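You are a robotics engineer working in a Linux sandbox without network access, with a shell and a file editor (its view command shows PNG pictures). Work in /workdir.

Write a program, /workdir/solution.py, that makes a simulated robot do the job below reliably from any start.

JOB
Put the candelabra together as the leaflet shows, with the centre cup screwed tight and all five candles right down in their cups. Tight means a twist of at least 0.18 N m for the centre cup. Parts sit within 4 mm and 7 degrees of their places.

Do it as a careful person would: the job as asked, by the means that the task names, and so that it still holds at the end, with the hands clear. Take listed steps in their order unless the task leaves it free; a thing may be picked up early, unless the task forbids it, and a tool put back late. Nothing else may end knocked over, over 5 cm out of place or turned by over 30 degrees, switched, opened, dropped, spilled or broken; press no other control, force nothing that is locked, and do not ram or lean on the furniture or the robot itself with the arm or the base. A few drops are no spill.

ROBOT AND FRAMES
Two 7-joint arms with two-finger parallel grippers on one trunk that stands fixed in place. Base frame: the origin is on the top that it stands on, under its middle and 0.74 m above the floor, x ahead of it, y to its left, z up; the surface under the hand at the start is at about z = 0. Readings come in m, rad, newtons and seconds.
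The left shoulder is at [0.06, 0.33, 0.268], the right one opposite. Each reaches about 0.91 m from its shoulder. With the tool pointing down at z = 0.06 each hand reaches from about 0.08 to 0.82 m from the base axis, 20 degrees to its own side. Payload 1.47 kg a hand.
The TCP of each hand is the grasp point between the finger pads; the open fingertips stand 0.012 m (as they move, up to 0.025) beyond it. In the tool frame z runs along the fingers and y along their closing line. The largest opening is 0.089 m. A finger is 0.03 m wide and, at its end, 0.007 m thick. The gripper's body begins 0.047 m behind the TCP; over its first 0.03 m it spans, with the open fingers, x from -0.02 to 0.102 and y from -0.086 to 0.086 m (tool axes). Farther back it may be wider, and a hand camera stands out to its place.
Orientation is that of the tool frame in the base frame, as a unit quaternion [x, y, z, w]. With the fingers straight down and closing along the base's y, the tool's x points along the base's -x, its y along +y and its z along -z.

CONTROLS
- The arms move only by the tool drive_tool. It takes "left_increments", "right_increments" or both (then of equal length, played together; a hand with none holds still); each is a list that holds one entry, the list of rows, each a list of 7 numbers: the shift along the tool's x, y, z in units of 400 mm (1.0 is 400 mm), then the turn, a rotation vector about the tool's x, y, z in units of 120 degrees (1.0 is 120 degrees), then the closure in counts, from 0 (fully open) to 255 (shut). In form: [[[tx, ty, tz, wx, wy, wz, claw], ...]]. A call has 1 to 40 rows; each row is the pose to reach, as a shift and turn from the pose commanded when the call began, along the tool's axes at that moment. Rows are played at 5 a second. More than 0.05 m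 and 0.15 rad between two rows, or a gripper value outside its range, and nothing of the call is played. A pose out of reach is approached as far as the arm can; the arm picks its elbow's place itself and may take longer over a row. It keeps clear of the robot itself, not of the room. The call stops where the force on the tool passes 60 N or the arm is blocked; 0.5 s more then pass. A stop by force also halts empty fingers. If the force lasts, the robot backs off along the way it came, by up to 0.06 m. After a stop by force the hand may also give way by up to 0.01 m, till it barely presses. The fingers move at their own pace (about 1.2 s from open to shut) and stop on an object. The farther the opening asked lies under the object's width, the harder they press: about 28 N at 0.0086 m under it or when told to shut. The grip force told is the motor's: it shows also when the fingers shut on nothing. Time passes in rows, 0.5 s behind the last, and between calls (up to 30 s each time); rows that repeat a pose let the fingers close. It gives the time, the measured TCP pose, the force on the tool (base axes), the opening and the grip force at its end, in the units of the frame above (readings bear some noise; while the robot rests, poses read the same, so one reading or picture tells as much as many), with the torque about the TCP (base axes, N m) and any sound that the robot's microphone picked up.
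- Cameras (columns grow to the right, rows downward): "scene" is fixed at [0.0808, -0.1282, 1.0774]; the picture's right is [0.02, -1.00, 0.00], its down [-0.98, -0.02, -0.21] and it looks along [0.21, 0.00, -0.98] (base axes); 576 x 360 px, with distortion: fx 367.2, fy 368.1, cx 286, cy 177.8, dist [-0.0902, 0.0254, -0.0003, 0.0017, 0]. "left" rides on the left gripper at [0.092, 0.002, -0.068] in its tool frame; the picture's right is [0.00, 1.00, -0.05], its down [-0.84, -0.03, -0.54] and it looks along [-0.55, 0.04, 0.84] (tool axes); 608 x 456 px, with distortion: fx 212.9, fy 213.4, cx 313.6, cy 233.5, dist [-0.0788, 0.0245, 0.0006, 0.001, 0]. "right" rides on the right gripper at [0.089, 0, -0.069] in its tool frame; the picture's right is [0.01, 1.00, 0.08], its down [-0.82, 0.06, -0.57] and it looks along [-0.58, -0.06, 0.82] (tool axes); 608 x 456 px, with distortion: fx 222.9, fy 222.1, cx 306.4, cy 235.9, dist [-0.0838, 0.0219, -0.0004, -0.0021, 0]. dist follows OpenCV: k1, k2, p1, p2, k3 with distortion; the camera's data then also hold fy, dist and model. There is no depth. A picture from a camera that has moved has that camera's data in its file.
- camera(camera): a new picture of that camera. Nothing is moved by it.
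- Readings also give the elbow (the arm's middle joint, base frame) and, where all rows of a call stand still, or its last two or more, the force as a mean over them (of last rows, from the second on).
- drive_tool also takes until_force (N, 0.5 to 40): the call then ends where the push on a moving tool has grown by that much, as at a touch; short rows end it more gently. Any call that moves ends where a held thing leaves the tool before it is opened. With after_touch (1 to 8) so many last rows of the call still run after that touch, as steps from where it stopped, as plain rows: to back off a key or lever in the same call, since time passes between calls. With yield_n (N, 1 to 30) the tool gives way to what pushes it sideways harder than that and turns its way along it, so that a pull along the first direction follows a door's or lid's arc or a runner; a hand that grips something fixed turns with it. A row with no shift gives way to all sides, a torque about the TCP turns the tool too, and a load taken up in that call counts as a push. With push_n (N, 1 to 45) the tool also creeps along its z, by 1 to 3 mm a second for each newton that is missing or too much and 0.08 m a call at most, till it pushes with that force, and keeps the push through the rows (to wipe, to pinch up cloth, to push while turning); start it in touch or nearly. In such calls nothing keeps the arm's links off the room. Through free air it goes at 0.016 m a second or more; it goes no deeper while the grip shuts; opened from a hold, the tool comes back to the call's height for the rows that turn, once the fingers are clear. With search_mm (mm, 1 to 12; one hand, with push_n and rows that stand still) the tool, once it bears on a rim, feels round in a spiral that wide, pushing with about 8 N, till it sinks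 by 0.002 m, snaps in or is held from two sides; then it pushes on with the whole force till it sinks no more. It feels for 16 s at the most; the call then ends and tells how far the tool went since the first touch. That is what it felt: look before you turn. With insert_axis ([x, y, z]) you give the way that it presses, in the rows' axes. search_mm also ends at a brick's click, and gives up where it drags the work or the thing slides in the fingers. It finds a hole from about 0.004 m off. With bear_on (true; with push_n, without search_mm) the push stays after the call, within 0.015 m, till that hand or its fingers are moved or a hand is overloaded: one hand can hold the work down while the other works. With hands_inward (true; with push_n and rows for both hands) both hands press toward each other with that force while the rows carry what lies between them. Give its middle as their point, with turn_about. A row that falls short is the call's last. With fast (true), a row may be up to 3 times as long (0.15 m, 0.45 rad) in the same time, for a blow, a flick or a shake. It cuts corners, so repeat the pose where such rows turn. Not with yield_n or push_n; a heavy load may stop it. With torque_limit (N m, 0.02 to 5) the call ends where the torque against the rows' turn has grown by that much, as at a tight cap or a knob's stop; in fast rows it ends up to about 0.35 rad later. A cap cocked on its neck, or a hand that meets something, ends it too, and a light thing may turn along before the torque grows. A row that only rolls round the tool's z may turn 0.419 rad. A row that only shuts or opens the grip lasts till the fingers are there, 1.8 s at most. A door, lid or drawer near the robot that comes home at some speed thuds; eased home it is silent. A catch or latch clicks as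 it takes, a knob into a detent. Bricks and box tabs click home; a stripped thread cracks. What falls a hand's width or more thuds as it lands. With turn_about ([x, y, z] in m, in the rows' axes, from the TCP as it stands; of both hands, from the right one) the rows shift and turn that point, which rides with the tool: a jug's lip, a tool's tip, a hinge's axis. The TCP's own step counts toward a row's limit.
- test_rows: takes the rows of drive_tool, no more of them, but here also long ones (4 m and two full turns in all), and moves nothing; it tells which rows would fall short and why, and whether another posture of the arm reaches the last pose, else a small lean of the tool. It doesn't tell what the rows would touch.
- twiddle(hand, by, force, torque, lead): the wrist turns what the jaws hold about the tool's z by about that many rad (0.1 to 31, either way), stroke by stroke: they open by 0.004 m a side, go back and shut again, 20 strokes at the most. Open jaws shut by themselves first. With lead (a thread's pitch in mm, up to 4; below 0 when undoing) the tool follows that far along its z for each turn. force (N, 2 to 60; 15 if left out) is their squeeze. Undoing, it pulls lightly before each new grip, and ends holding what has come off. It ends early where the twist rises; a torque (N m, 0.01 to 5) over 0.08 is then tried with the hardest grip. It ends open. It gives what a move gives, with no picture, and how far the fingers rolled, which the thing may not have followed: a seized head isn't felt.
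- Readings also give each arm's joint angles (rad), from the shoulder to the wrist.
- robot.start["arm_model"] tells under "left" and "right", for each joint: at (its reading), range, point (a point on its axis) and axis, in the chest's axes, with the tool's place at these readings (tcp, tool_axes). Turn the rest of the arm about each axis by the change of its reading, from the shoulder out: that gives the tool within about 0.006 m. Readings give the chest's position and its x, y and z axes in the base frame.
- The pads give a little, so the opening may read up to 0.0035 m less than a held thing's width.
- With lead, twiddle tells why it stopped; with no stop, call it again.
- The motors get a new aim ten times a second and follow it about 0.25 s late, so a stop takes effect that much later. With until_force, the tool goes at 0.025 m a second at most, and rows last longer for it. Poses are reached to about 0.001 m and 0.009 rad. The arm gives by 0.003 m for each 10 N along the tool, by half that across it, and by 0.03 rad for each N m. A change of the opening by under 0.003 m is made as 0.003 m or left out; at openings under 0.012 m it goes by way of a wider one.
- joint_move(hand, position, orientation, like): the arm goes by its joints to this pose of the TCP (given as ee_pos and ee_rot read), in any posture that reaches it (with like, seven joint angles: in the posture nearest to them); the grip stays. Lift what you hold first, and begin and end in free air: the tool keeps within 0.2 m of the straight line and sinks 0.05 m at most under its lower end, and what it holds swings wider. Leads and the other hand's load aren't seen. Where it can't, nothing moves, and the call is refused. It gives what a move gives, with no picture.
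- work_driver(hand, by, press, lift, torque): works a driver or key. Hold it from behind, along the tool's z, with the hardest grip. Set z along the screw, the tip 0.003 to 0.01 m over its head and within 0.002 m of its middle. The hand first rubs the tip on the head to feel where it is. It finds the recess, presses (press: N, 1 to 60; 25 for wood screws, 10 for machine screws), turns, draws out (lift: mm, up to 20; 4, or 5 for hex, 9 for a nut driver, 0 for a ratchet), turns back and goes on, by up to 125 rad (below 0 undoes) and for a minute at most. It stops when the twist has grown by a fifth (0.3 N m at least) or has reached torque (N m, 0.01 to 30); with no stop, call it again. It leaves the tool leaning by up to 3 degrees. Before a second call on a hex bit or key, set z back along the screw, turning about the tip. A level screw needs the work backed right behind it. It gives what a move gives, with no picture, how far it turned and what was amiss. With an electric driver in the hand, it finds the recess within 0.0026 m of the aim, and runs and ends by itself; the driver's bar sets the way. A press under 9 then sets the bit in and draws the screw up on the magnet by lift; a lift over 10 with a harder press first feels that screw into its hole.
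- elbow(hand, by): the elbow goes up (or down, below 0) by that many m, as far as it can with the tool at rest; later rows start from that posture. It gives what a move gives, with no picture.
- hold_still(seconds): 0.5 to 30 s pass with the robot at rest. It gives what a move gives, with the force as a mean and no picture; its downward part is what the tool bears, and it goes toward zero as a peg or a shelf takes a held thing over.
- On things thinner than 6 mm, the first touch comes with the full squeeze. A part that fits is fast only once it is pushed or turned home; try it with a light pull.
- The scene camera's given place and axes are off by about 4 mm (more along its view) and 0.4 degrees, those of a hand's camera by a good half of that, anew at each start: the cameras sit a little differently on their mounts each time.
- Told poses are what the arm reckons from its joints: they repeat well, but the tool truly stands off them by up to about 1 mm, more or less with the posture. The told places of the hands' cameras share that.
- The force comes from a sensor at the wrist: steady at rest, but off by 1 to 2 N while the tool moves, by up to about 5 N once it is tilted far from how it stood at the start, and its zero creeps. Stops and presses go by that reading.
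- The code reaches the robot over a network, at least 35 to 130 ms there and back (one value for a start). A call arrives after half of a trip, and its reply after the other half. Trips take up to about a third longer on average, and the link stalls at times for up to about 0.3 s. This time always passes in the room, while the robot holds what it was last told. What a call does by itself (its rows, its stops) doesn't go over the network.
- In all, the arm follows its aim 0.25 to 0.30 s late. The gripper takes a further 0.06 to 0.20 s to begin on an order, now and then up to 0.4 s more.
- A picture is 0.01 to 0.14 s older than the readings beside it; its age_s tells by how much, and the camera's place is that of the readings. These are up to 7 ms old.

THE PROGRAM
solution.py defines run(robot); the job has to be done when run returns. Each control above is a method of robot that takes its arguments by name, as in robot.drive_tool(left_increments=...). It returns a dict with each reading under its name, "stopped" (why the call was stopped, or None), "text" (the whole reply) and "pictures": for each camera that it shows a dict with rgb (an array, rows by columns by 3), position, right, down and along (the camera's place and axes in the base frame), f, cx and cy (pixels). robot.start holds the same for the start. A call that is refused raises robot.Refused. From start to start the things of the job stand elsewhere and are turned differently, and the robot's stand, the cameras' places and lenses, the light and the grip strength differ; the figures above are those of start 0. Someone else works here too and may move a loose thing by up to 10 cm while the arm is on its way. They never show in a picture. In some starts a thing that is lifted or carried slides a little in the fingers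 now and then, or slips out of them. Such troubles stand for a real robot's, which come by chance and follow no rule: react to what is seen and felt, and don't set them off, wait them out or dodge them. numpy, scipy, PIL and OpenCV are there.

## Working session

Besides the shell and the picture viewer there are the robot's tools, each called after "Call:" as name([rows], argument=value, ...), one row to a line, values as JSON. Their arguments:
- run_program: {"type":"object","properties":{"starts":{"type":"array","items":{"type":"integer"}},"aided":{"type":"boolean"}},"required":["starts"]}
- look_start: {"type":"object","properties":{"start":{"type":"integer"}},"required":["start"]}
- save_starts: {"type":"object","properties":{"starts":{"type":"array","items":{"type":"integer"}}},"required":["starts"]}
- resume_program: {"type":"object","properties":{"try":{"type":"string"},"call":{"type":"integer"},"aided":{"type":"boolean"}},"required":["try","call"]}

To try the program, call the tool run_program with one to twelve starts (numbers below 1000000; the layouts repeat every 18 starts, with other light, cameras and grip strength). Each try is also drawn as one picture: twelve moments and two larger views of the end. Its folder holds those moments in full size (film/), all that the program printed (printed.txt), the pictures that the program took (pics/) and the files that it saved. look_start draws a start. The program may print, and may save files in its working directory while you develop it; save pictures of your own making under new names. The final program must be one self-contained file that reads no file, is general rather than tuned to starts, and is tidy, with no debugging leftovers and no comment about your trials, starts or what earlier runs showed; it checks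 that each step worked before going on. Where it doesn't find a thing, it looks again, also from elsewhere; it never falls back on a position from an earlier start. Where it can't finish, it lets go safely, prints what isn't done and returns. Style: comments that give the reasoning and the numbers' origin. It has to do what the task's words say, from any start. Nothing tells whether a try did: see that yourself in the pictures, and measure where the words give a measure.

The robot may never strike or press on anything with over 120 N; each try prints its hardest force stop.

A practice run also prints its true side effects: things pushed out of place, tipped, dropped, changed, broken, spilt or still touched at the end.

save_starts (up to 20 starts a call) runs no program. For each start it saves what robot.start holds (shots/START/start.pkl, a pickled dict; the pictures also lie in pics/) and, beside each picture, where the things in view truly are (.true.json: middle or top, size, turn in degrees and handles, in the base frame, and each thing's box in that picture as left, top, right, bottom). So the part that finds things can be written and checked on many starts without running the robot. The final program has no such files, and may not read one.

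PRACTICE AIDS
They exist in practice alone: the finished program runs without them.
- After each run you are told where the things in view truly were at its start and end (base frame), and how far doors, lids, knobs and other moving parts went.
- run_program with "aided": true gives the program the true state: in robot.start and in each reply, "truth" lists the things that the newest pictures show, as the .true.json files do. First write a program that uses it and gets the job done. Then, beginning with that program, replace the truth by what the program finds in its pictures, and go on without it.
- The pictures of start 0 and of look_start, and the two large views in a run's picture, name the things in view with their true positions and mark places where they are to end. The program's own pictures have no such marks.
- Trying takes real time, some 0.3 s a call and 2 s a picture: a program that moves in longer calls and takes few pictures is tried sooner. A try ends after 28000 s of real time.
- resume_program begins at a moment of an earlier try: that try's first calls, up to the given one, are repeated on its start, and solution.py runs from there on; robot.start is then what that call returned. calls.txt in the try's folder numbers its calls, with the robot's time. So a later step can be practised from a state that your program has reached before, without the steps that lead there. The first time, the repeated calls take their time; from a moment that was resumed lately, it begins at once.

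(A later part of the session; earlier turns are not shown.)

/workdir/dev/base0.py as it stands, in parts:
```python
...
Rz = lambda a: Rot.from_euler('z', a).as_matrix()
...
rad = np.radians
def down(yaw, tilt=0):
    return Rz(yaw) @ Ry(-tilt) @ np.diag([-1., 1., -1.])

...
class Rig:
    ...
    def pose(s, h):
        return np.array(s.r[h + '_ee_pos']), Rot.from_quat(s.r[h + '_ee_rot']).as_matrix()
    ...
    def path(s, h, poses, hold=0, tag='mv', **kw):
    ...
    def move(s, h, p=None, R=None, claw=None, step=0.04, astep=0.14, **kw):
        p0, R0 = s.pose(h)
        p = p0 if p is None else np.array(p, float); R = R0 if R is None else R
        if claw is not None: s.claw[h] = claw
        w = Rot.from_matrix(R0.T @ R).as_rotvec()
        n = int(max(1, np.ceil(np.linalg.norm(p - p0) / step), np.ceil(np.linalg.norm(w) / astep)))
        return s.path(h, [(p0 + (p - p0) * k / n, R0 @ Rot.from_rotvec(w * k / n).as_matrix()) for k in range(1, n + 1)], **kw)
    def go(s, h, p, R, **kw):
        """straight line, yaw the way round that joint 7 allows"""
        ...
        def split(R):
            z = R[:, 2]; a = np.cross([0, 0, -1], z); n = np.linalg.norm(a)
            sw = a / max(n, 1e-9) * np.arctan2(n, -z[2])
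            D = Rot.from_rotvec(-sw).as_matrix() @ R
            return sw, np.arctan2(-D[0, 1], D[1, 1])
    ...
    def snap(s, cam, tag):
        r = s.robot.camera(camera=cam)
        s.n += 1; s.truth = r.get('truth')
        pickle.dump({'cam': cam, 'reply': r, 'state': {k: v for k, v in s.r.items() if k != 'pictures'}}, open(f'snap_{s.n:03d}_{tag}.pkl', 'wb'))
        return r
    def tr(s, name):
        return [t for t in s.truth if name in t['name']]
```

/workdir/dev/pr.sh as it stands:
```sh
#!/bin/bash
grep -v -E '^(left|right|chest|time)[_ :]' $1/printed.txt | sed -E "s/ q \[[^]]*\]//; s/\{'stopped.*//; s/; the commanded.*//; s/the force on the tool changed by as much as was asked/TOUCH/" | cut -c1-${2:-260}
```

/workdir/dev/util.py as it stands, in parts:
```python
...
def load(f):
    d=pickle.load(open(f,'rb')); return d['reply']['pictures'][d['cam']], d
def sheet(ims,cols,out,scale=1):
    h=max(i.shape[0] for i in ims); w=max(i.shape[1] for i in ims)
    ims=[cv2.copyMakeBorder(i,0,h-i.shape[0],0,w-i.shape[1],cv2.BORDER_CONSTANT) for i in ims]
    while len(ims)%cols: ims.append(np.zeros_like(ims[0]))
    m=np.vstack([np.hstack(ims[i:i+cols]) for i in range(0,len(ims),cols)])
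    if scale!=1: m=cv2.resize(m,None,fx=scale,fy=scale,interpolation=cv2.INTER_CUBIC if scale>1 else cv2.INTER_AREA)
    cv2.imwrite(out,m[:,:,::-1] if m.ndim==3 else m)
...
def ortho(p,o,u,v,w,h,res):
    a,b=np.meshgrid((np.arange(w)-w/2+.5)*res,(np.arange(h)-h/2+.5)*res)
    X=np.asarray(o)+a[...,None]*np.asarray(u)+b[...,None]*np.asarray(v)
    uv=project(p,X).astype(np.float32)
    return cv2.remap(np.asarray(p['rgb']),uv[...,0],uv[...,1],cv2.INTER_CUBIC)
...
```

Call:
resume_program(try="runs/005_start5", call=109, aided=true)

```text
start 5: the program ran to its end; ended at 306 s after 15 calls; force stops 0; side effects: none; picture: runs/006_start5/film.png
truly, at the start (base frame, m): long branch middle [0.599, 0.157, 0.015], turned 44.0 degrees; spacer bead middle [0.385, 0.225, 0.005], turned 91.0 degrees; short branch middle [0.403, -0.141, 0.015], turned 67.0 degrees; drip pan middle [0.204, 0.233, -0.001], turned -156.0 degrees; drip pan middle [0.433, 0.049, -0.001], turned 130.0 degrees; drip pan middle [0.474, 0.256, -0.001], turned -135.0 degrees; drip pan middle [0.455, 0.165, -0.001], turned 88.0 degrees; red candle middle [0.198, -0.054, 0.048], turned -37.0 degrees; red candle middle [0.161, -0.101, 0.048], turned -159.0 degrees; red candle middle [0.123, -0.148, 0.048], turned -179.0 degrees; red candle middle [0.226, -0.115, 0.048], turned 140.0 degrees; red candle middle [0.189, -0.162, 0.048], turned 6.0 degrees; centre cup middle [0.319, -0.063, 0.017], turned -112.0 degrees; candelabra foot middle [0.325, 0.072, 0.074], turned -91.0 degrees; candle holder block middle [0.184, -0.12, 0.006], turned -128.0 degrees; leaflet middle [0.725, 0.056, 0.126], turned -135.0 degrees
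truly, at the end (base frame, m): long branch middle [0.321, 0.075, 0.11], turned -5.0 degrees; spacer bead middle [0.321, 0.075, 0.116], turned 86.0 degrees; short branch middle [0.321, 0.075, 0.148], turned 85.0 degrees; drip pan middle [0.204, 0.233, -0.001], turned -156.0 degrees; drip pan middle [0.433, 0.049, -0.001], turned 130.0 degrees; drip pan middle [0.474, 0.256, -0.001], turned -135.0 degrees; drip pan middle [0.455, 0.165, -0.001], turned 88.0 degrees; red candle middle [0.198, -0.054, 0.048], turned -37.0 degrees; red candle middle [0.161, -0.101, 0.048], turned -159.0 degrees; red candle middle [0.123, -0.148, 0.048], turned -179.0 degrees; red candle middle [0.226, -0.115, 0.048], turned 140.0 degrees; red candle middle [0.189, -0.162, 0.048], turned 6.0 degrees; centre cup middle [0.321, 0.075, 0.166], turned -77.0 degrees; candelabra foot middle [0.321, 0.075, 0.074], turned -95.0 degrees; wax taper tin middle [0.261, -0.414, 0.06], turned -110.0 degrees; silver polish tin middle [0.241, -0.525, 0.045], turned -162.0 degrees
04 -0.41  0.68  2.44  0.3   1.05  0.52] t 178.2  
twiddle l [0.321  0.0747 0.198 ]  F [-0.1, 0.7, 0.4] M [-0.1, -0.03, 0.0] op 0.0439 0.2 q [ 0.62 -0.32  0.14  2.45  0.05  1.01 -2.42] t 198.4  {'fingers rolled': 6.283, 'strokes': 3}
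right_elbow: [-0.11, -0.3412, 0.512]
chest position: [-0.0001, 0.0001, 0.2682]
chest axes: [[1.0, 0.0, 0.0], [0.0, 1.0, 0.0], [0.0, 0.0, 1.0]]
fingers rolled: 6.283
strokes: 3
tw [('centre cup', [0.321, 0.075, 0.169], -58.0, 0), ('candelabra foot', [0.321, 0.075, 0.074], -95.0, 0)]
twiddle l [0.3209 0.0747 0.1963]  F [-0.1, -0.3, 0.3] M [0.05, -0.03, 0.0] op 0.0439 0.1 q [ 0.69 -0.31  0.08  2.45  0.02  1.01 -2.39] t 227.1  {'fingers rolled': 6.283, 'strokes': 3}
right_elbow: [-0.11, -0.3412, 0.512]
chest position: [-0.0001, 0.0001, 0.2682]
chest axes: [[1.0, 0.0, 0.0], [0.0, 1.0, 0.0], [0.0, 0.0, 1.0]]
fingers rolled: 6.283
strokes: 3
tw [('centre cup', [0.321, 0.075, 0.168], -57.0, 0), ('candelabra foot', [0.321, 0.075, 0.074], -95.0, 0)]
twiddle l [0.3218 0.0746 0.1952]  F [-0.2, -0.2, 0.7] M [0.03, -0.03, -0.01] op 0.0439 0.1 q [ 0.72 -0.31  0.05  2.45  0.02  1.   -2.38] t 255.8  {'fingers rolled': 6.283, 'strokes': 3}
right_elbow: [-0.11, -0.3412, 0.512]
chest position: [-0.0001, 0.0001, 0.2682]
chest axes: [[1.0, 0.0, 0.0], [0.0, 1.0, 0.0], [0.0, 0.0, 1.0]]
fingers rolled: 6.283
strokes: 3
tw [('centre cup', [0.321, 0.075, 0.167], -57.0, 0), ('candelabra foot', [0.321, 0.075, 0.074], -95.0, 0)]
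twiddle l [0.3207 0.0748 0.1938]  F [-0.2, 0.1, 0.5] M [-0.02, -0.03, -0.01] op 0.0439 0.1 q [ 0.74 -0.31  0.04  2.46  0.01  0.99 -2.37] t 284.6  {'fingers rolled': 6.283, 'strokes': 3}
right_elbow: [-0.11, -0.3412, 0.512]
chest position: [-0.0001, 0.0001, 0.2682]
chest axes: [[1.0, 0.0, 0.0], [0.0, 1.0, 0.0], [0.0, 0.0, 1.0]]
fingers rolled: 6.283
strokes: 3
tw [('centre cup', [0.321, 0.075, 0.166], -56.0, 0), ('candelabra foot', [0.321, 0.075, 0.074], -95.0, 0)]
twiddle l [0.321  0.0746 0.1938]  F [-0.6, 0.0, 0.2] M [0.0, -0.11, -0.01] op 0.0439 0.0 q [ 0.34 -0.34  0.41  2.45  0.16  1.01  0.3 ] t 305.9 the twist at the wrist rose to the torque asked for {'fingers rolled': 0.175, 'strokes': 2}
right_elbow: [-0.11, -0.3412, 0.512]
chest position: [-0.0001, 0.0001, 0.2682]
chest axes: [[1.0, 0.0, 0.0], [0.0, 1.0, 0.0], [0.0, 0.0, 1.0]]
fingers rolled: 0.175
strokes: 2
stopped: the twist at the wrist rose to the torque asked for
tw [('centre cup', [0.321, 0.075, 0.166], -77.0, 0), ('candelabra foot', [0.321, 0.075, 0.074], -95.0, 0)]
```

```bash
cd /workdir; tail -3 runs/006_start5/calls.txt; head -1 runs/006_start5/printed.txt; cat dev/base0.py > solution.py; cat >> solution.py <<'EOF'

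def run(robot):
    g = Rig(robot)
    g.r = robot.hold_still(seconds=0.5)
    h = 'left'
    z0 = -0.0063
    Z = np.array([0, 0, 1.])
    def rep(tag, names=('centre cup', 'candelabra foot')):
        g.snap(h, tag)
        print(tag, [(t['name'], t['centre'], t['yaw'], t['tilt']) for t in g.truth if t['name'] in names and t['centre'][2] > 0.06])
    g.move(h, claw=255)
    for k in range(8):
        p, R = g.pose(h)
        g.move(h, p, R @ Rz(0.015), hold=2, tag='turn')
        if abs(g.r['left_moment'][2]) > 0.33: break
    rep('tight')
    g.move(h, claw=100)
    g.move(h, g.pose(h)[0] + Z * 0.08)
    t = g.tr('foot')[0]; f = np.array(t['centre']); f[2] = z0; fy = t['yaw'] + 90
    pans = [[0.204, 0.233, 90], [0.474, 0.256, 90], [0.455, 0.165, 220]]
    cups = [(fy + 180, 0.115, 0.095), (fy + 90, 0.085, 0.133), (fy, 0.115, 0.095)]
    for (x, y, yaw), (a, r, z) in zip(pans[:2], cups):
        R = down(rad(yaw)); g.claw[h] = 50
        g.go(h, [x, y, 0.27], R)
        g.move(h, [x, y, z0 + 0.05], R); g.move(h, [x, y, z0 + 0.024], R, hold=2)
        g.move(h, claw=255, tag='shut')
        g.move(h, [x, y, 0.27], R, hold=3, tag='lifted'); g.snap(h, 'held')
        c = f + r * np.array([np.cos(rad(a)), np.sin(rad(a)), 0]) + Z * z
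        R = down(rad(a + 180))
        g.go(h, [*c[:2], 0.27], R)
        g.move(h, c + Z * 0.1, R); g.snap(h, 'over')
        g.move(h, c + Z * 0.072, R); g.move(h, c + Z * 0.072, R, hold=2); g.snap(h, 'over')
        g.move(h, c + Z * 0.03, R, until_force=3, step=0.002, tag='down'); rep('touch', ('drip pan', 'candelabra foot'))
        if g.pose(h)[0][2] > c[2] + 0.047:
            g.move(h, push_n=5, search_mm=3, hold=2, tag='search'); rep('touch', ('drip pan', 'candelabra foot'))
        g.move(h, claw=65)
        g.move(h, [*c[:2], 0.27], R); rep('after', ('drip pan', 'candelabra foot'))
    candles = [[0.198, -0.054, 140], [0.226, -0.115, 140], [0.161, -0.101, 140]]
    cups = [(fy + 180, 0.115, 0.095), (fy + 90, 0.085, 0.133), (fy, 0.0, 0.153)]
    for (x, y, yaw), (a, r, z) in zip(candles, cups):
        R = down(rad(yaw)); g.claw[h] = 150
        g.go(h, [x, y, 0.38], R)
        g.move(h, [x, y, z0 + 0.14], R); g.snap(h, 'pre'); g.move(h, [x, y, z0 + 0.079], R, hold=2)
        g.move(h, claw=255, tag='shut')
        g.move(h, [x, y, z0 + 0.084], R, hold=2, tag='pull')
        g.move(h, [x, y, 0.38], R, hold=3, tag='lifted'); g.snap(h, 'held')
        c = f + r * np.array([np.cos(rad(a)), np.sin(rad(a)), 0]) + Z * z
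        R = down(rad(200))
        g.go(h, [*c[:2], 0.38], R)
        g.move(h, c + Z * 0.15, R); g.snap(h, 'over')
        g.move(h, c + Z * 0.123, R); g.move(h, c + Z * 0.123, R, hold=2); g.snap(h, 'over')
        g.move(h, c + Z * 0.08, R, until_force=3, step=0.002, tag='down'); rep('touch', ('red candle', 'candelabra foot'))
        if g.pose(h)[0][2] > c[2] + 0.112:
            g.move(h, push_n=5, search_mm=3, hold=2, tag='search'); rep('touch', ('red candle', 'candelabra foot'))
        for k in range(20):
            g.move(h, g.pose(h)[0] - Z * 0.001, hold=2, tag='step')
            if g.r['left_ft_force'][2] > (15 if r > 0.1 else 28): break
        rep('pushed', ('red candle', 'candelabra foot'))
        for k in range(12):
            g.move(h, g.pose(h)[0] + Z * 0.0015, hold=2, tag='back')
            if g.r['left_ft_force'][2] < 1: break
        g.move(h, claw=150)
        g.move(h, [*c[:2], 0.38], R); rep('after', ('red candle', 'candelabra foot'))
EOF
```

```text
122 284.6 s camera
123 305.9 s twiddle
124 305.9 s camera
['stopped', 'text', 'time', 'left_ee_pos', 'left_ee_rot', 'left_ft_force', 'left_moment', 'left_opening', 'left_finger_force', 'left_joint angles', 'left_elbow', 'right_ee_pos', 'right_ee_rot', 'right_ft_force', 'right_moment', 'right_opening', 'right_finger_force', 'right_joint angles', 'right_elbow', 'chest position', 'chest axes', 'taken', 'truth', 'pictures', 'arm_model']
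```

Call:
resume_program(try="runs/006_start5", call=124, aided=true)

```text
start 5: the program ran to its end; ended at 583 s after 188 calls; force stops 0; side effects: none; picture: runs/007_start5/film.png
truly, at the start (base frame, m): long branch middle [0.599, 0.157, 0.015], turned 44.0 degrees; spacer bead middle [0.385, 0.225, 0.005], turned 91.0 degrees; short branch middle [0.403, -0.141, 0.015], turned 67.0 degrees; drip pan middle [0.204, 0.233, -0.001], turned -156.0 degrees; drip pan middle [0.433, 0.049, -0.001], turned 130.0 degrees; drip pan middle [0.474, 0.256, -0.001], turned -135.0 degrees; drip pan middle [0.455, 0.165, -0.001], turned 88.0 degrees; red candle middle [0.198, -0.054, 0.048], turned -37.0 degrees; red candle middle [0.161, -0.101, 0.048], turned -159.0 degrees; red candle middle [0.123, -0.148, 0.048], turned -179.0 degrees; red candle middle [0.226, -0.115, 0.048], turned 140.0 degrees; red candle middle [0.189, -0.162, 0.048], turned 6.0 degrees; centre cup middle [0.319, -0.063, 0.017], turned -112.0 degrees; candelabra foot middle [0.325, 0.072, 0.074], turned -91.0 degrees; candle holder block middle [0.184, -0.12, 0.006], turned -128.0 degrees; leaflet middle [0.725, 0.056, 0.126], turned -135.0 degrees
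truly, at the end (base frame, m): long branch middle [0.321, 0.082, 0.11], turned -2.0 degrees; spacer bead middle [0.321, 0.082, 0.116], turned 88.0 degrees; short branch middle [0.321, 0.082, 0.148], turned 87.0 degrees; drip pan middle [0.204, 0.233, -0.001], turned -156.0 degrees; drip pan middle [0.433, 0.049, -0.001], turned 130.0 degrees; drip pan middle [0.324, 0.167, 0.15], turned 41.0 degrees; drip pan middle [0.455, 0.165, -0.001], turned 88.0 degrees; red candle middle [0.206, 0.086, 0.161], turned 22.0 degrees; red candle middle [0.313, 0.088, 0.233], turned -96.0 degrees; red candle middle [0.123, -0.148, 0.048], turned -179.0 degrees; red candle middle [0.329, 0.157, 0.219], turned -153.0 degrees; red candle middle [0.189, -0.162, 0.048], turned 6.0 degrees; centre cup middle [0.321, 0.082, 0.166], turned -76.0 degrees; wax taper tin middle [0.261, -0.414, 0.06], turned -110.0 degrees; silver polish tin middle [0.241, -0.525, 0.045], turned -162.0 degrees; candelabra foot middle [0.321, 0.082, 0.074], turned -92.0 degrees
22.0, 0), ('red candle', [0.325, 0.074, 0.239], -98.0, 0), ('red candle', [0.329, 0.157, 0.219], -153.0, 0), ('candelabra foot', [0.321, 0.082, 0.074], -92.0, 0)]
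back l [0.3255 0.0749 0.2552] err [-0.1  0.2 -1.6] [-0.2 -0.2  0. ] F [-2.8, 2.6, 24.2] M [0.17, 0.0, 0.0] op 0.0208 28.0 q [ 1.71 -0.56 -0.8   2.31 -0.41  1.25  1.48] t 569.5  
back l [0.3255 0.0747 0.2552] err [ 0.  -0.2 -1.5] [0. 0. 0.] F [-1.5, 2.8, 20.1] M [0.12, -0.01, 0.0] op 0.0208 27.7 q [ 1.71 -0.56 -0.8   2.31 -0.41  1.25  1.48] t 570.6  
back l [0.3255 0.0747 0.2552] err [ 0.   0.  -1.5] [0. 0. 0.] F [-1.0, 2.1, 18.3] M [0.11, -0.01, -0.01] op 0.0208 27.8 q [ 1.71 -0.56 -0.8   2.31 -0.41  1.25  1.48] t 571.8  
back l [0.3255 0.0748 0.2552] err [ 0.   0.1 -1.5] [0. 0. 0.] F [-0.1, 1.0, 14.3] M [0.01, -0.09, -0.01] op 0.0208 28.3 q [ 1.71 -0.56 -0.79  2.31 -0.41  1.25  1.48] t 573.0  
back l [0.3254 0.0749 0.2552] err [-0.1  0.1 -1.5] [-0.1 -0.  -0. ] F [0.6, 0.1, 12.3] M [-0.03, -0.1, -0.01] op 0.0208 27.7 q [ 1.71 -0.56 -0.79  2.31 -0.41  1.25  1.48] t 574.2  
back l [0.3252 0.075  0.2552] err [-0.2  0.1 -1.5] [-0.1 -0.  -0. ] F [1.5, -1.0, 7.9] M [-0.13, -0.18, 0.01] op 0.0208 27.4 q [ 1.71 -0.56 -0.79  2.32 -0.41  1.25  1.48] t 575.3  
back l [0.3247 0.0755 0.2551] err [-0.5  0.5 -1.6] [0.1 0.  0. ] F [1.6, -1.2, 6.6] M [-0.13, -0.13, 0.01] op 0.0208 28.1 q [ 1.7  -0.56 -0.79  2.32 -0.41  1.25  1.48] t 576.5  
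back l [0.3245 0.0763 0.2551] err [-0.2  0.8 -1.5] [ 0.3  0.2 -0.1] F [0.2, -1.3, 3.6] M [-0.03, -0.1, -0.02] op 0.0208 27.4 q [ 1.7  -0.56 -0.79  2.32 -0.4   1.26  1.48] t 577.7  
back l [0.3235 0.0769 0.2551] err [-1.   0.6 -1.5] [ 0.2  0.2 -0. ] F [0.3, -1.3, 2.9] M [0.03, -0.16, 0.0] op 0.0208 27.6 q [ 1.7  -0.56 -0.79  2.32 -0.4   1.26  1.48] t 578.9  
back l [0.3236 0.0771 0.2559] err [ 0.1  0.2 -0.7] [-0.   0.1 -0. ] F [-0.1, -0.3, 0.3] M [0.06, -0.04, -0.01] op 0.0208 27.9 q [ 1.72 -0.57 -0.8   2.31 -0.41  1.27  1.49] t 580.0  
mv l [0.3236 0.0771 0.2559] err [0. 0. 0.] [0. 0. 0.] F [-0.3, -0.3, 0.4] M [0.06, -0.06, -0.01] op 0.0363 0.0 q [ 1.72 -0.57 -0.8   2.31 -0.41  1.27  1.49] t 581.2  
mv l [0.3207 0.074  0.3806] err [-0.3 -1.   0.6] [ 0.  -0.2 -0.2] F [0.1, 0.0, 0.9] M [0.01, 0.0, -0.01] op 0.0363 0.0 q [ 1.75 -0.53 -0.7   1.96 -0.34  1.61  1.46] t 582.6  
after [('red candle', [0.206, 0.086, 0.161], 22.0, 0), ('red candle', [0.313, 0.088, 0.233], -96.0, 14), ('red candle', [0.329, 0.157, 0.219], -153.0, 0), ('candelabra foot', [0.321, 0.082, 0.074], -92.0, 0)]
```

```bash
cd /workdir; dev/pr.sh runs/007_start5 | grep -v -E '^(go|back|mv)' | sed -E 's/ err \[[^]]*\] \[[^]]*\]//; s/ t [0-9.]+//' | head -90; python3 -c "
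import sys; sys.path.insert(0,'dev')
from util import *
fs=sorted(glob.glob('runs/007_start5/snap*pkl'))
print([f.split('/')[-1][5:-4] for f in fs])
ims=[load(f)[0]['rgb'][::-1,::-1] for f in fs]
sheet(ims[6:22],4,'view/a.png',0.7)
"
```

```text
turn l [0.3212 0.0746 0.194 ] F [-0.9, -0.5, -0.1] M [0.04, -0.16, 0.25] op 0.0284 28.2  
turn l [0.3212 0.0746 0.194 ] F [-1.1, -0.2, 0.5] M [0.02, -0.17, 0.26] op 0.0284 27.7  
turn l [0.3213 0.0746 0.194 ] F [-0.4, -0.3, 0.2] M [0.0, -0.11, 0.31] op 0.0284 27.5  
turn l [0.3213 0.0746 0.1939] F [-0.2, -0.2, 0.2] M [-0.02, -0.04, 0.31] op 0.0284 27.8  
turn l [0.3213 0.0746 0.1939] F [-0.3, -0.2, 0.6] M [-0.02, -0.05, 0.33] op 0.0284 28.5  
turn l [0.3214 0.0746 0.1939] F [-0.2, -0.2, 0.6] M [-0.01, -0.07, 0.32] op 0.0284 28.0  
turn l [0.3214 0.0745 0.1939] F [-0.4, -0.7, 0.2] M [0.04, -0.08, 0.35] op 0.0284 27.9  
tight [('centre cup', [0.321, 0.075, 0.166], -79.0, 0), ('candelabra foot', [0.321, 0.075, 0.074], -95.0, 0)]
shut l [0.2055 0.233  0.0307] F [-0.4, -0.2, 0.2] M [0.05, -0.07, -0.01] op 0.0 20.4  
lifted l [0.2037 0.2337 0.27  ] F [-0.4, 0.2, 0.1] M [-0.02, -0.06, 0.0] op 0.0 20.1  
down l [0.2074 0.0852 0.1551] F [-0.7, 0.2, 1.4] M [0.03, -0.11, 0.0] op 0.0 22.0 stopped in row 5 (left hand): TOUCH
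touch [('candelabra foot', [0.321, 0.075, 0.074], -95.0, 0)]
search l [0.2075 0.0877 0.1547] F [-2.1, -0.9, 5.5] M [-0.04, -0.04, -0.01] op 0.0 21.7  {'the left tool went since the first touch': [0.0001, 0.0026, -0.0001]}
touch [('candelabra foot', [0.321, 0.075, 0.074], -95.0, 0)]
after [('candelabra foot', [0.321, 0.075, 0.074], -95.0, 0)]
shut l [0.4743 0.2564 0.0182] F [-0.6, 0.2, 0.0] M [0.04, -0.1, -0.01] op 0.0541 27.0  
lifted l [0.4734 0.2559 0.2703] F [-0.4, -0.1, -0.4] M [0.02, -0.08, 0.0] op 0.0541 27.1  
down l [0.3288 0.1596 0.1905] F [-0.5, -0.8, -0.1] M [0.07, -0.08, -0.01] op 0.0541 27.0 stopped in row 6 (left hand): TOUCH
touch [('drip pan', [0.329, 0.16, 0.172], 40.0, 0), ('candelabra foot', [0.321, 0.075, 0.074], -95.0, 0)]
search l [0.324  0.1682 0.1684] F [-0.3, -5.5, 6.4] M [-0.04, 0.0, 0.03] op 0.0541 27.0  {'the left tool went since the first touch': [-0.005, 0.0088, -0.0007]}
touch [('drip pan', [0.324, 0.168, 0.15], 41.0, 1), ('candelabra foot', [0.32, 0.082, 0.075], -93.0, 0)]
after [('drip pan', [0.324, 0.168, 0.15], 41.0, 0), ('candelabra foot', [0.32, 0.082, 0.074], -93.0, 0)]
shut l [ 0.198  -0.0545  0.0731] F [-0.6, 0.1, 0.2] M [-0.03, -0.1, 0.0] op 0.0208 27.9  
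pull l [ 0.1979 -0.0533  0.0772] F [-0.8, -0.2, -0.5] M [0.03, -0.14, -0.01] op 0.0208 27.8  
lifted l [ 0.1988 -0.0553  0.3804] F [-0.2, -0.3, 0.0] M [0.05, -0.04, -0.01] op 0.0208 28.2  
down l [0.2066 0.0849 0.2033] F [-0.2, 0.7, 0.6] M [0.04, -0.06, 0.0] op 0.0208 28.8 stopped in row 7 (left hand): TOUCH
touch [('red candle', [0.206, 0.085, 0.178], 23.0, 1), ('candelabra foot', [0.32, 0.082, 0.074], -93.0, 0)]
search l [0.2062 0.0866 0.1859] F [-0.6, 0.2, 0.9] M [0.02, -0.14, -0.01] op 0.0208 27.8 stopped in row 3 (left hand): it sank and bears again, or is held from two sides
touch [('red candle', [0.206, 0.086, 0.161], 23.0, 0), ('candelabra foot', [0.32, 0.082, 0.074], -93.0, 0)]
step l [0.2063 0.0865 0.1859] F [-1.1, 1.0, 3.0] M [0.05, -0.11, 0.0] op 0.0208 28.4  
step l [0.2063 0.0864 0.1859] F [-1.3, 2.0, 5.3] M [0.08, -0.05, -0.01] op 0.0208 28.1  
step l [0.2064 0.0863 0.1859] F [-1.9, 2.5, 7.6] M [0.17, -0.03, -0.01] op 0.0208 28.2  
step l [0.2065 0.0861 0.1859] F [-2.8, 4.0, 9.9] M [0.16, -0.04, -0.01] op 0.0208 27.7  
step l [0.2064 0.0858 0.1856] F [-3.5, 4.5, 12.4] M [0.27, -0.03, -0.02] op 0.0208 28.0  
step l [0.2064 0.0856 0.1856] F [-3.9, 5.9, 14.5] M [0.24, 0.0, -0.03] op 0.0208 27.7  
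step l [0.2065 0.0857 0.1856] F [-4.3, 4.4, 16.0] M [0.24, 0.03, -0.03] op 0.0208 28.2  
pushed [('red candle', [0.206, 0.085, 0.161], 23.0, 0), ('candelabra foot', [0.32, 0.082, 0.074], -92.0, 0)]
after [('red candle', [0.206, 0.086, 0.161], 23.0, 0), ('candelabra foot', [0.32, 0.082, 0.074], -92.0, 0)]
shut l [ 0.2258 -0.1147  0.0732] F [-0.8, -0.1, -0.1] M [0.04, -0.13, 0.0] op 0.0208 27.6  
pull l [ 0.2257 -0.1155  0.0777] F [-0.4, 0.1, -0.4] M [-0.02, -0.07, 0.0] op 0.0208 27.7  
lifted l [ 0.2245 -0.1151  0.3798] F [-0.2, 0.1, -0.3] M [-0.02, -0.04, -0.01] op 0.0208 27.5  
down l [0.3285 0.1591 0.2437] F [-0.7, 0.7, 0.9] M [-0.06, -0.11, 0.0] op 0.0208 28.1 stopped in row 6 (left hand): TOUCH
touch [('red candle', [0.206, 0.086, 0.161], 23.0, 0), ('red candle', [0.328, 0.16, 0.219], -154.0, 1), ('candelabra foot', [0.32, 0.082, 0.074], -92.0, 0)]
search l [0.3308 0.1573 0.2436] F [-0.3, 1.5, 6.3] M [0.03, -0.14, 0.0] op 0.0208 27.7  {'the left tool went since the first touch': [0.0021, -0.002, -0.0001]}
touch [('red candle', [0.206, 0.086, 0.161], 23.0, 0), ('red candle', [0.331, 0.157, 0.219], -155.0, 0), ('candelabra foot', [0.32, 0.082, 0.074], -92.0, 0)]
step l [0.3305 0.1576 0.2436] F [-0.2, 0.2, 5.9] M [0.01, -0.15, 0.0] op 0.0208 28.3  
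step l [0.3305 0.1573 0.2436] F [-0.2, 1.6, 7.8] M [0.15, -0.08, -0.01] op 0.0208 28.3  
step l [0.3305 0.1574 0.2436] F [-0.7, 0.7, 9.5] M [0.12, -0.07, -0.01] op 0.0208 27.6  
step l [0.3307 0.1572 0.2436] F [-1.6, 1.9, 14.0] M [0.21, 0.06, -0.01] op 0.0208 27.8  
step l [0.3307 0.1571 0.2436] F [-1.6, 1.9, 13.9] M [0.2, 0.04, -0.02] op 0.0208 27.9  
step l [0.3308 0.1571 0.2436] F [-2.2, 2.1, 16.0] M [0.26, 0.07, -0.02] op 0.0208 27.9  
step l [0.3309 0.1571 0.2435] F [-2.9, 2.9, 18.1] M [0.23, 0.09, -0.01] op 0.0208 27.9  
step l [0.331  0.1569 0.2435] F [-3.4, 2.9, 20.3] M [0.32, 0.12, -0.01] op 0.0208 28.4  
step l [0.3312 0.1564 0.2434] F [-3.8, 3.1, 22.2] M [0.34, 0.14, -0.01] op 0.0208 28.3  
step l [0.3316 0.156  0.2432] F [-4.1, 3.8, 23.9] M [0.38, 0.15, 0.01] op 0.0208 28.4  
step l [0.3315 0.1563 0.2431] F [-3.1, 3.2, 25.1] M [0.31, 0.1, 0.01] op 0.0208 27.8  
step l [0.3319 0.1562 0.2422] F [-3.2, 3.4, 25.3] M [0.31, 0.0, 0.0] op 0.0208 28.2  
step l [0.3321 0.1562 0.2416] F [-3.5, 3.0, 26.1] M [0.3, 0.02, -0.01] op 0.0208 27.8  
step l [0.3321 0.1558 0.241 ] F [-3.8, 2.7, 26.1] M [0.32, -0.04, -0.02] op 0.0208 27.8  
step l [0.3324 0.156  0.2392] F [-3.6, 2.8, 26.1] M [0.29, -0.01, 0.0] op 0.0208 28.1  
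step l [0.3323 0.1561 0.2388] F [-2.2, 3.0, 26.2] M [0.26, -0.02, -0.02] op 0.0208 27.7  
step l [0.3321 0.156  0.2377] F [-2.2, 3.1, 26.2] M [0.2, -0.03, -0.02] op 0.0208 27.5  
step l [0.3328 0.156  0.2363] F [-2.9, 2.8, 26.2] M [0.25, 0.09, 0.0] op 0.0208 27.7  
step l [0.3327 0.1561 0.2361] F [-1.9, 3.1, 26.3] M [0.24, 0.03, -0.01] op 0.0208 27.9  
step l [0.3327 0.1561 0.2349] F [-1.6, 3.0, 26.4] M [0.28, 0.03, -0.02] op 0.0208 28.2  
pushed [('red candle', [0.206, 0.086, 0.161], 22.0, 0), ('red candle', [0.332, 0.156, 0.219], -153.0, 0), ('candelabra foot', [0.32, 0.082, 0.074], -93.0, 0)]
after [('red candle', [0.206, 0.086, 0.161], 22.0, 0), ('red candle', [0.329, 0.157, 0.219], -153.0, 0), ('candelabra foot', [0.32, 0.082, 0.074], -93.0, 0)]
shut l [ 0.1606 -0.1006  0.0726] F [-0.3, 0.1, 0.6] M [0.0, -0.05, -0.01] op 0.0208 27.8  
pull l [ 0.1607 -0.1018  0.0784] F [-0.6, 0.3, 0.2] M [-0.04, -0.11, 0.0] op 0.0208 28.2  
lifted l [ 0.1601 -0.1009  0.3801] F [-0.6, -0.3, -0.1] M [0.06, -0.1, -0.01] op 0.0208 28.0  
down l [0.3214 0.0744 0.2633] F [-1.3, -0.1, 0.9] M [0.05, -0.19, -0.01] op 0.0208 27.9 stopped in row 5 (left hand): TOUCH
touch [('red candle', [0.206, 0.086, 0.161], 22.0, 0), ('red candle', [0.321, 0.075, 0.239], -99.0, 0), ('red candle', [0.329, 0.157, 0.219], -153.0, 0), ('candelabra foot', [0.32, 0.082, 0.074], -93.0, 0)]
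search l [0.3233 0.0766 0.2635] F [-2.3, 0.6, 6.4] M [0.02, -0.06, -0.01] op 0.0208 28.1  {'the left tool went since the first touch': [0.002, 0.0022, 0.0]}
touch [('red candle', [0.206, 0.086, 0.161], 22.0, 0), ('red candle', [0.323, 0.076, 0.239], -100.0, 0), ('red candle', [0.329, 0.157, 0.219], -153.0, 0), ('candelabra foot', [0.32, 0.082, 0.074], -93.0, 0)]
step l [0.3234 0.0766 0.2635] F [-2.5, -0.1, 8.2] M [0.13, -0.02, 0.0] op 0.0208 28.2  
step l [0.3234 0.0766 0.2634] F [-2.2, 0.0, 8.1] M [0.11, -0.01, 0.0] op 0.0208 28.1  
step l [0.3236 0.0765 0.2634] F [-2.8, 0.4, 10.3] M [0.15, -0.01, 0.0] op 0.0208 28.1  
step l [0.3241 0.0762 0.2634] F [-3.3, 1.3, 12.5] M [0.17, 0.0, 0.01] op 0.0208 27.4  
step l [0.3243 0.076  0.2634] F [-3.6, 1.5, 14.4] M [0.26, 0.04, 0.02] op 0.0208 27.7  
step l [0.3242 0.0758 0.2634] F [-2.9, 2.4, 16.0] M [0.26, -0.06, 0.03] op 0.0208 28.1  
step l [0.3242 0.0754 0.2633] F [-2.9, 2.9, 17.9] M [0.3, -0.04, 0.02] op 0.0208 28.2  
step l [0.3243 0.0755 0.2633] F [-3.2, 1.6, 19.3] M [0.29, -0.06, 0.02] op 0.0208 27.9  
step l [0.3244 0.0753 0.2633] F [-3.8, 1.8, 21.2] M [0.33, -0.06, 0.02] op 0.0208 27.7  
step l [0.3247 0.0751 0.2632] F [-3.8, 2.4, 23.2] M [0.3, 0.02, 0.01] op 0.0208 27.9  
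step l [0.3248 0.0749 0.2633] F [-4.8, 3.6, 25.4] M [0.33, 0.0, 0.02] op 0.0208 27.9  
step l [0.3251 0.0749 0.2626] F [-4.6, 4.3, 26.4] M [0.31, 0.1, 0.0] op 0.0208 26.8  
step l [0.3254 0.0749 0.2609] F [-4.6, 4.6, 26.3] M [0.29, 0.11, 0.0] op 0.0208 27.9  
step l [0.3253 0.075  0.2607] F [-3.2, 4.5, 26.4] M [0.28, 0.05, -0.01] op 0.0208 27.9  
step l [0.3252 0.0747 0.2598] F [-3.3, 4.3, 26.2] M [0.33, 0.0, -0.01] op 0.0208 27.5  
step l [0.3253 0.075  0.2587] F [-2.7, 4.2, 26.3] M [0.34, 0.11, -0.01] op 0.0208 27.2  
['001_tight', '002_held', '003_over', '004_over', '005_touch', '006_touch', '007_after', '008_held', '009_over', '010_over', '011_touch', '012_touch', '013_after', '014_pre', '015_held', '016_over', '017_over', '018_touch', '019_touch', '020_pushed', '021_after', '022_pre', '023_held', '024_over', '025_over', '026_touch', '027_touch', '028_pushed', '029_after', '030_pre', '031_held', '032_over', '033_over', '034_touch', '035_touch', '036_pushed', '037_after']
```

View /workdir/view/a.png

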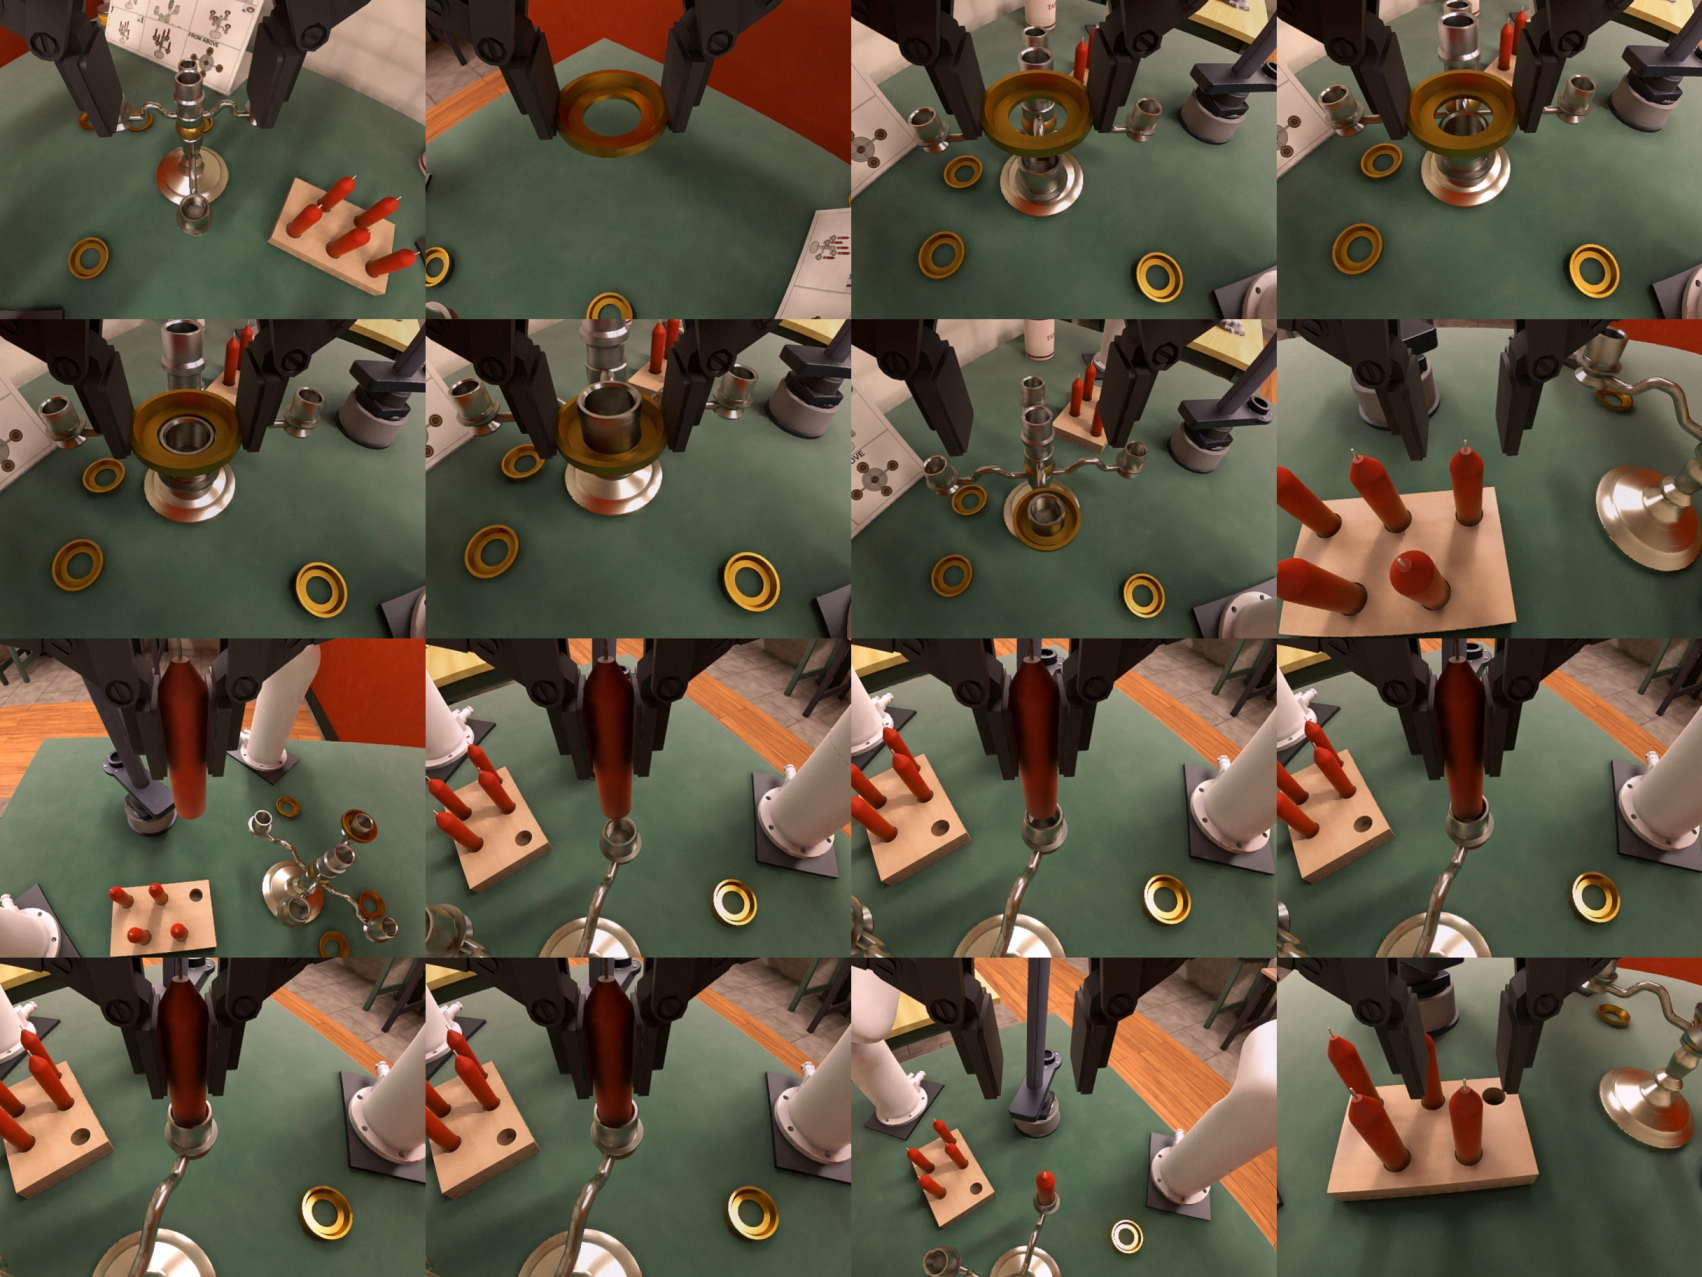

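```bash
cd /workdir; python3 -c "
import sys; sys.path.insert(0,'dev')
from util import *
ims=[];hs=[]
for s in range(18):
    d=pickle.load(open(f'shots/{s}/start.pkl','rb'))
    im=ortho(d['pictures']['scene'],[0.35,0,0],[0,-1,0],[-1,0,0],480,360,0.004)
    for x,y in ((0,0),(0.06,0.33),(0.06,-0.33),(0.5,0),(0.5,0.5),(0.5,-0.5)): cv2.drawMarker(im,(int(240-y/0.004),int(180-(x-0.35)/0.004)),(0,255,255),0,8)
    cv2.putText(im,str(s),(5,25),0,0.9,(255,255,0),2)
    ims.append(im); hs.append(d['pictures']['left' if s%2 else 'right']['rgb'][::-1,::-1])
sheet(ims,4,'view/a.png'); sheet(hs,5,'view/b.png',0.63)
"
```

```text
(no output)
```

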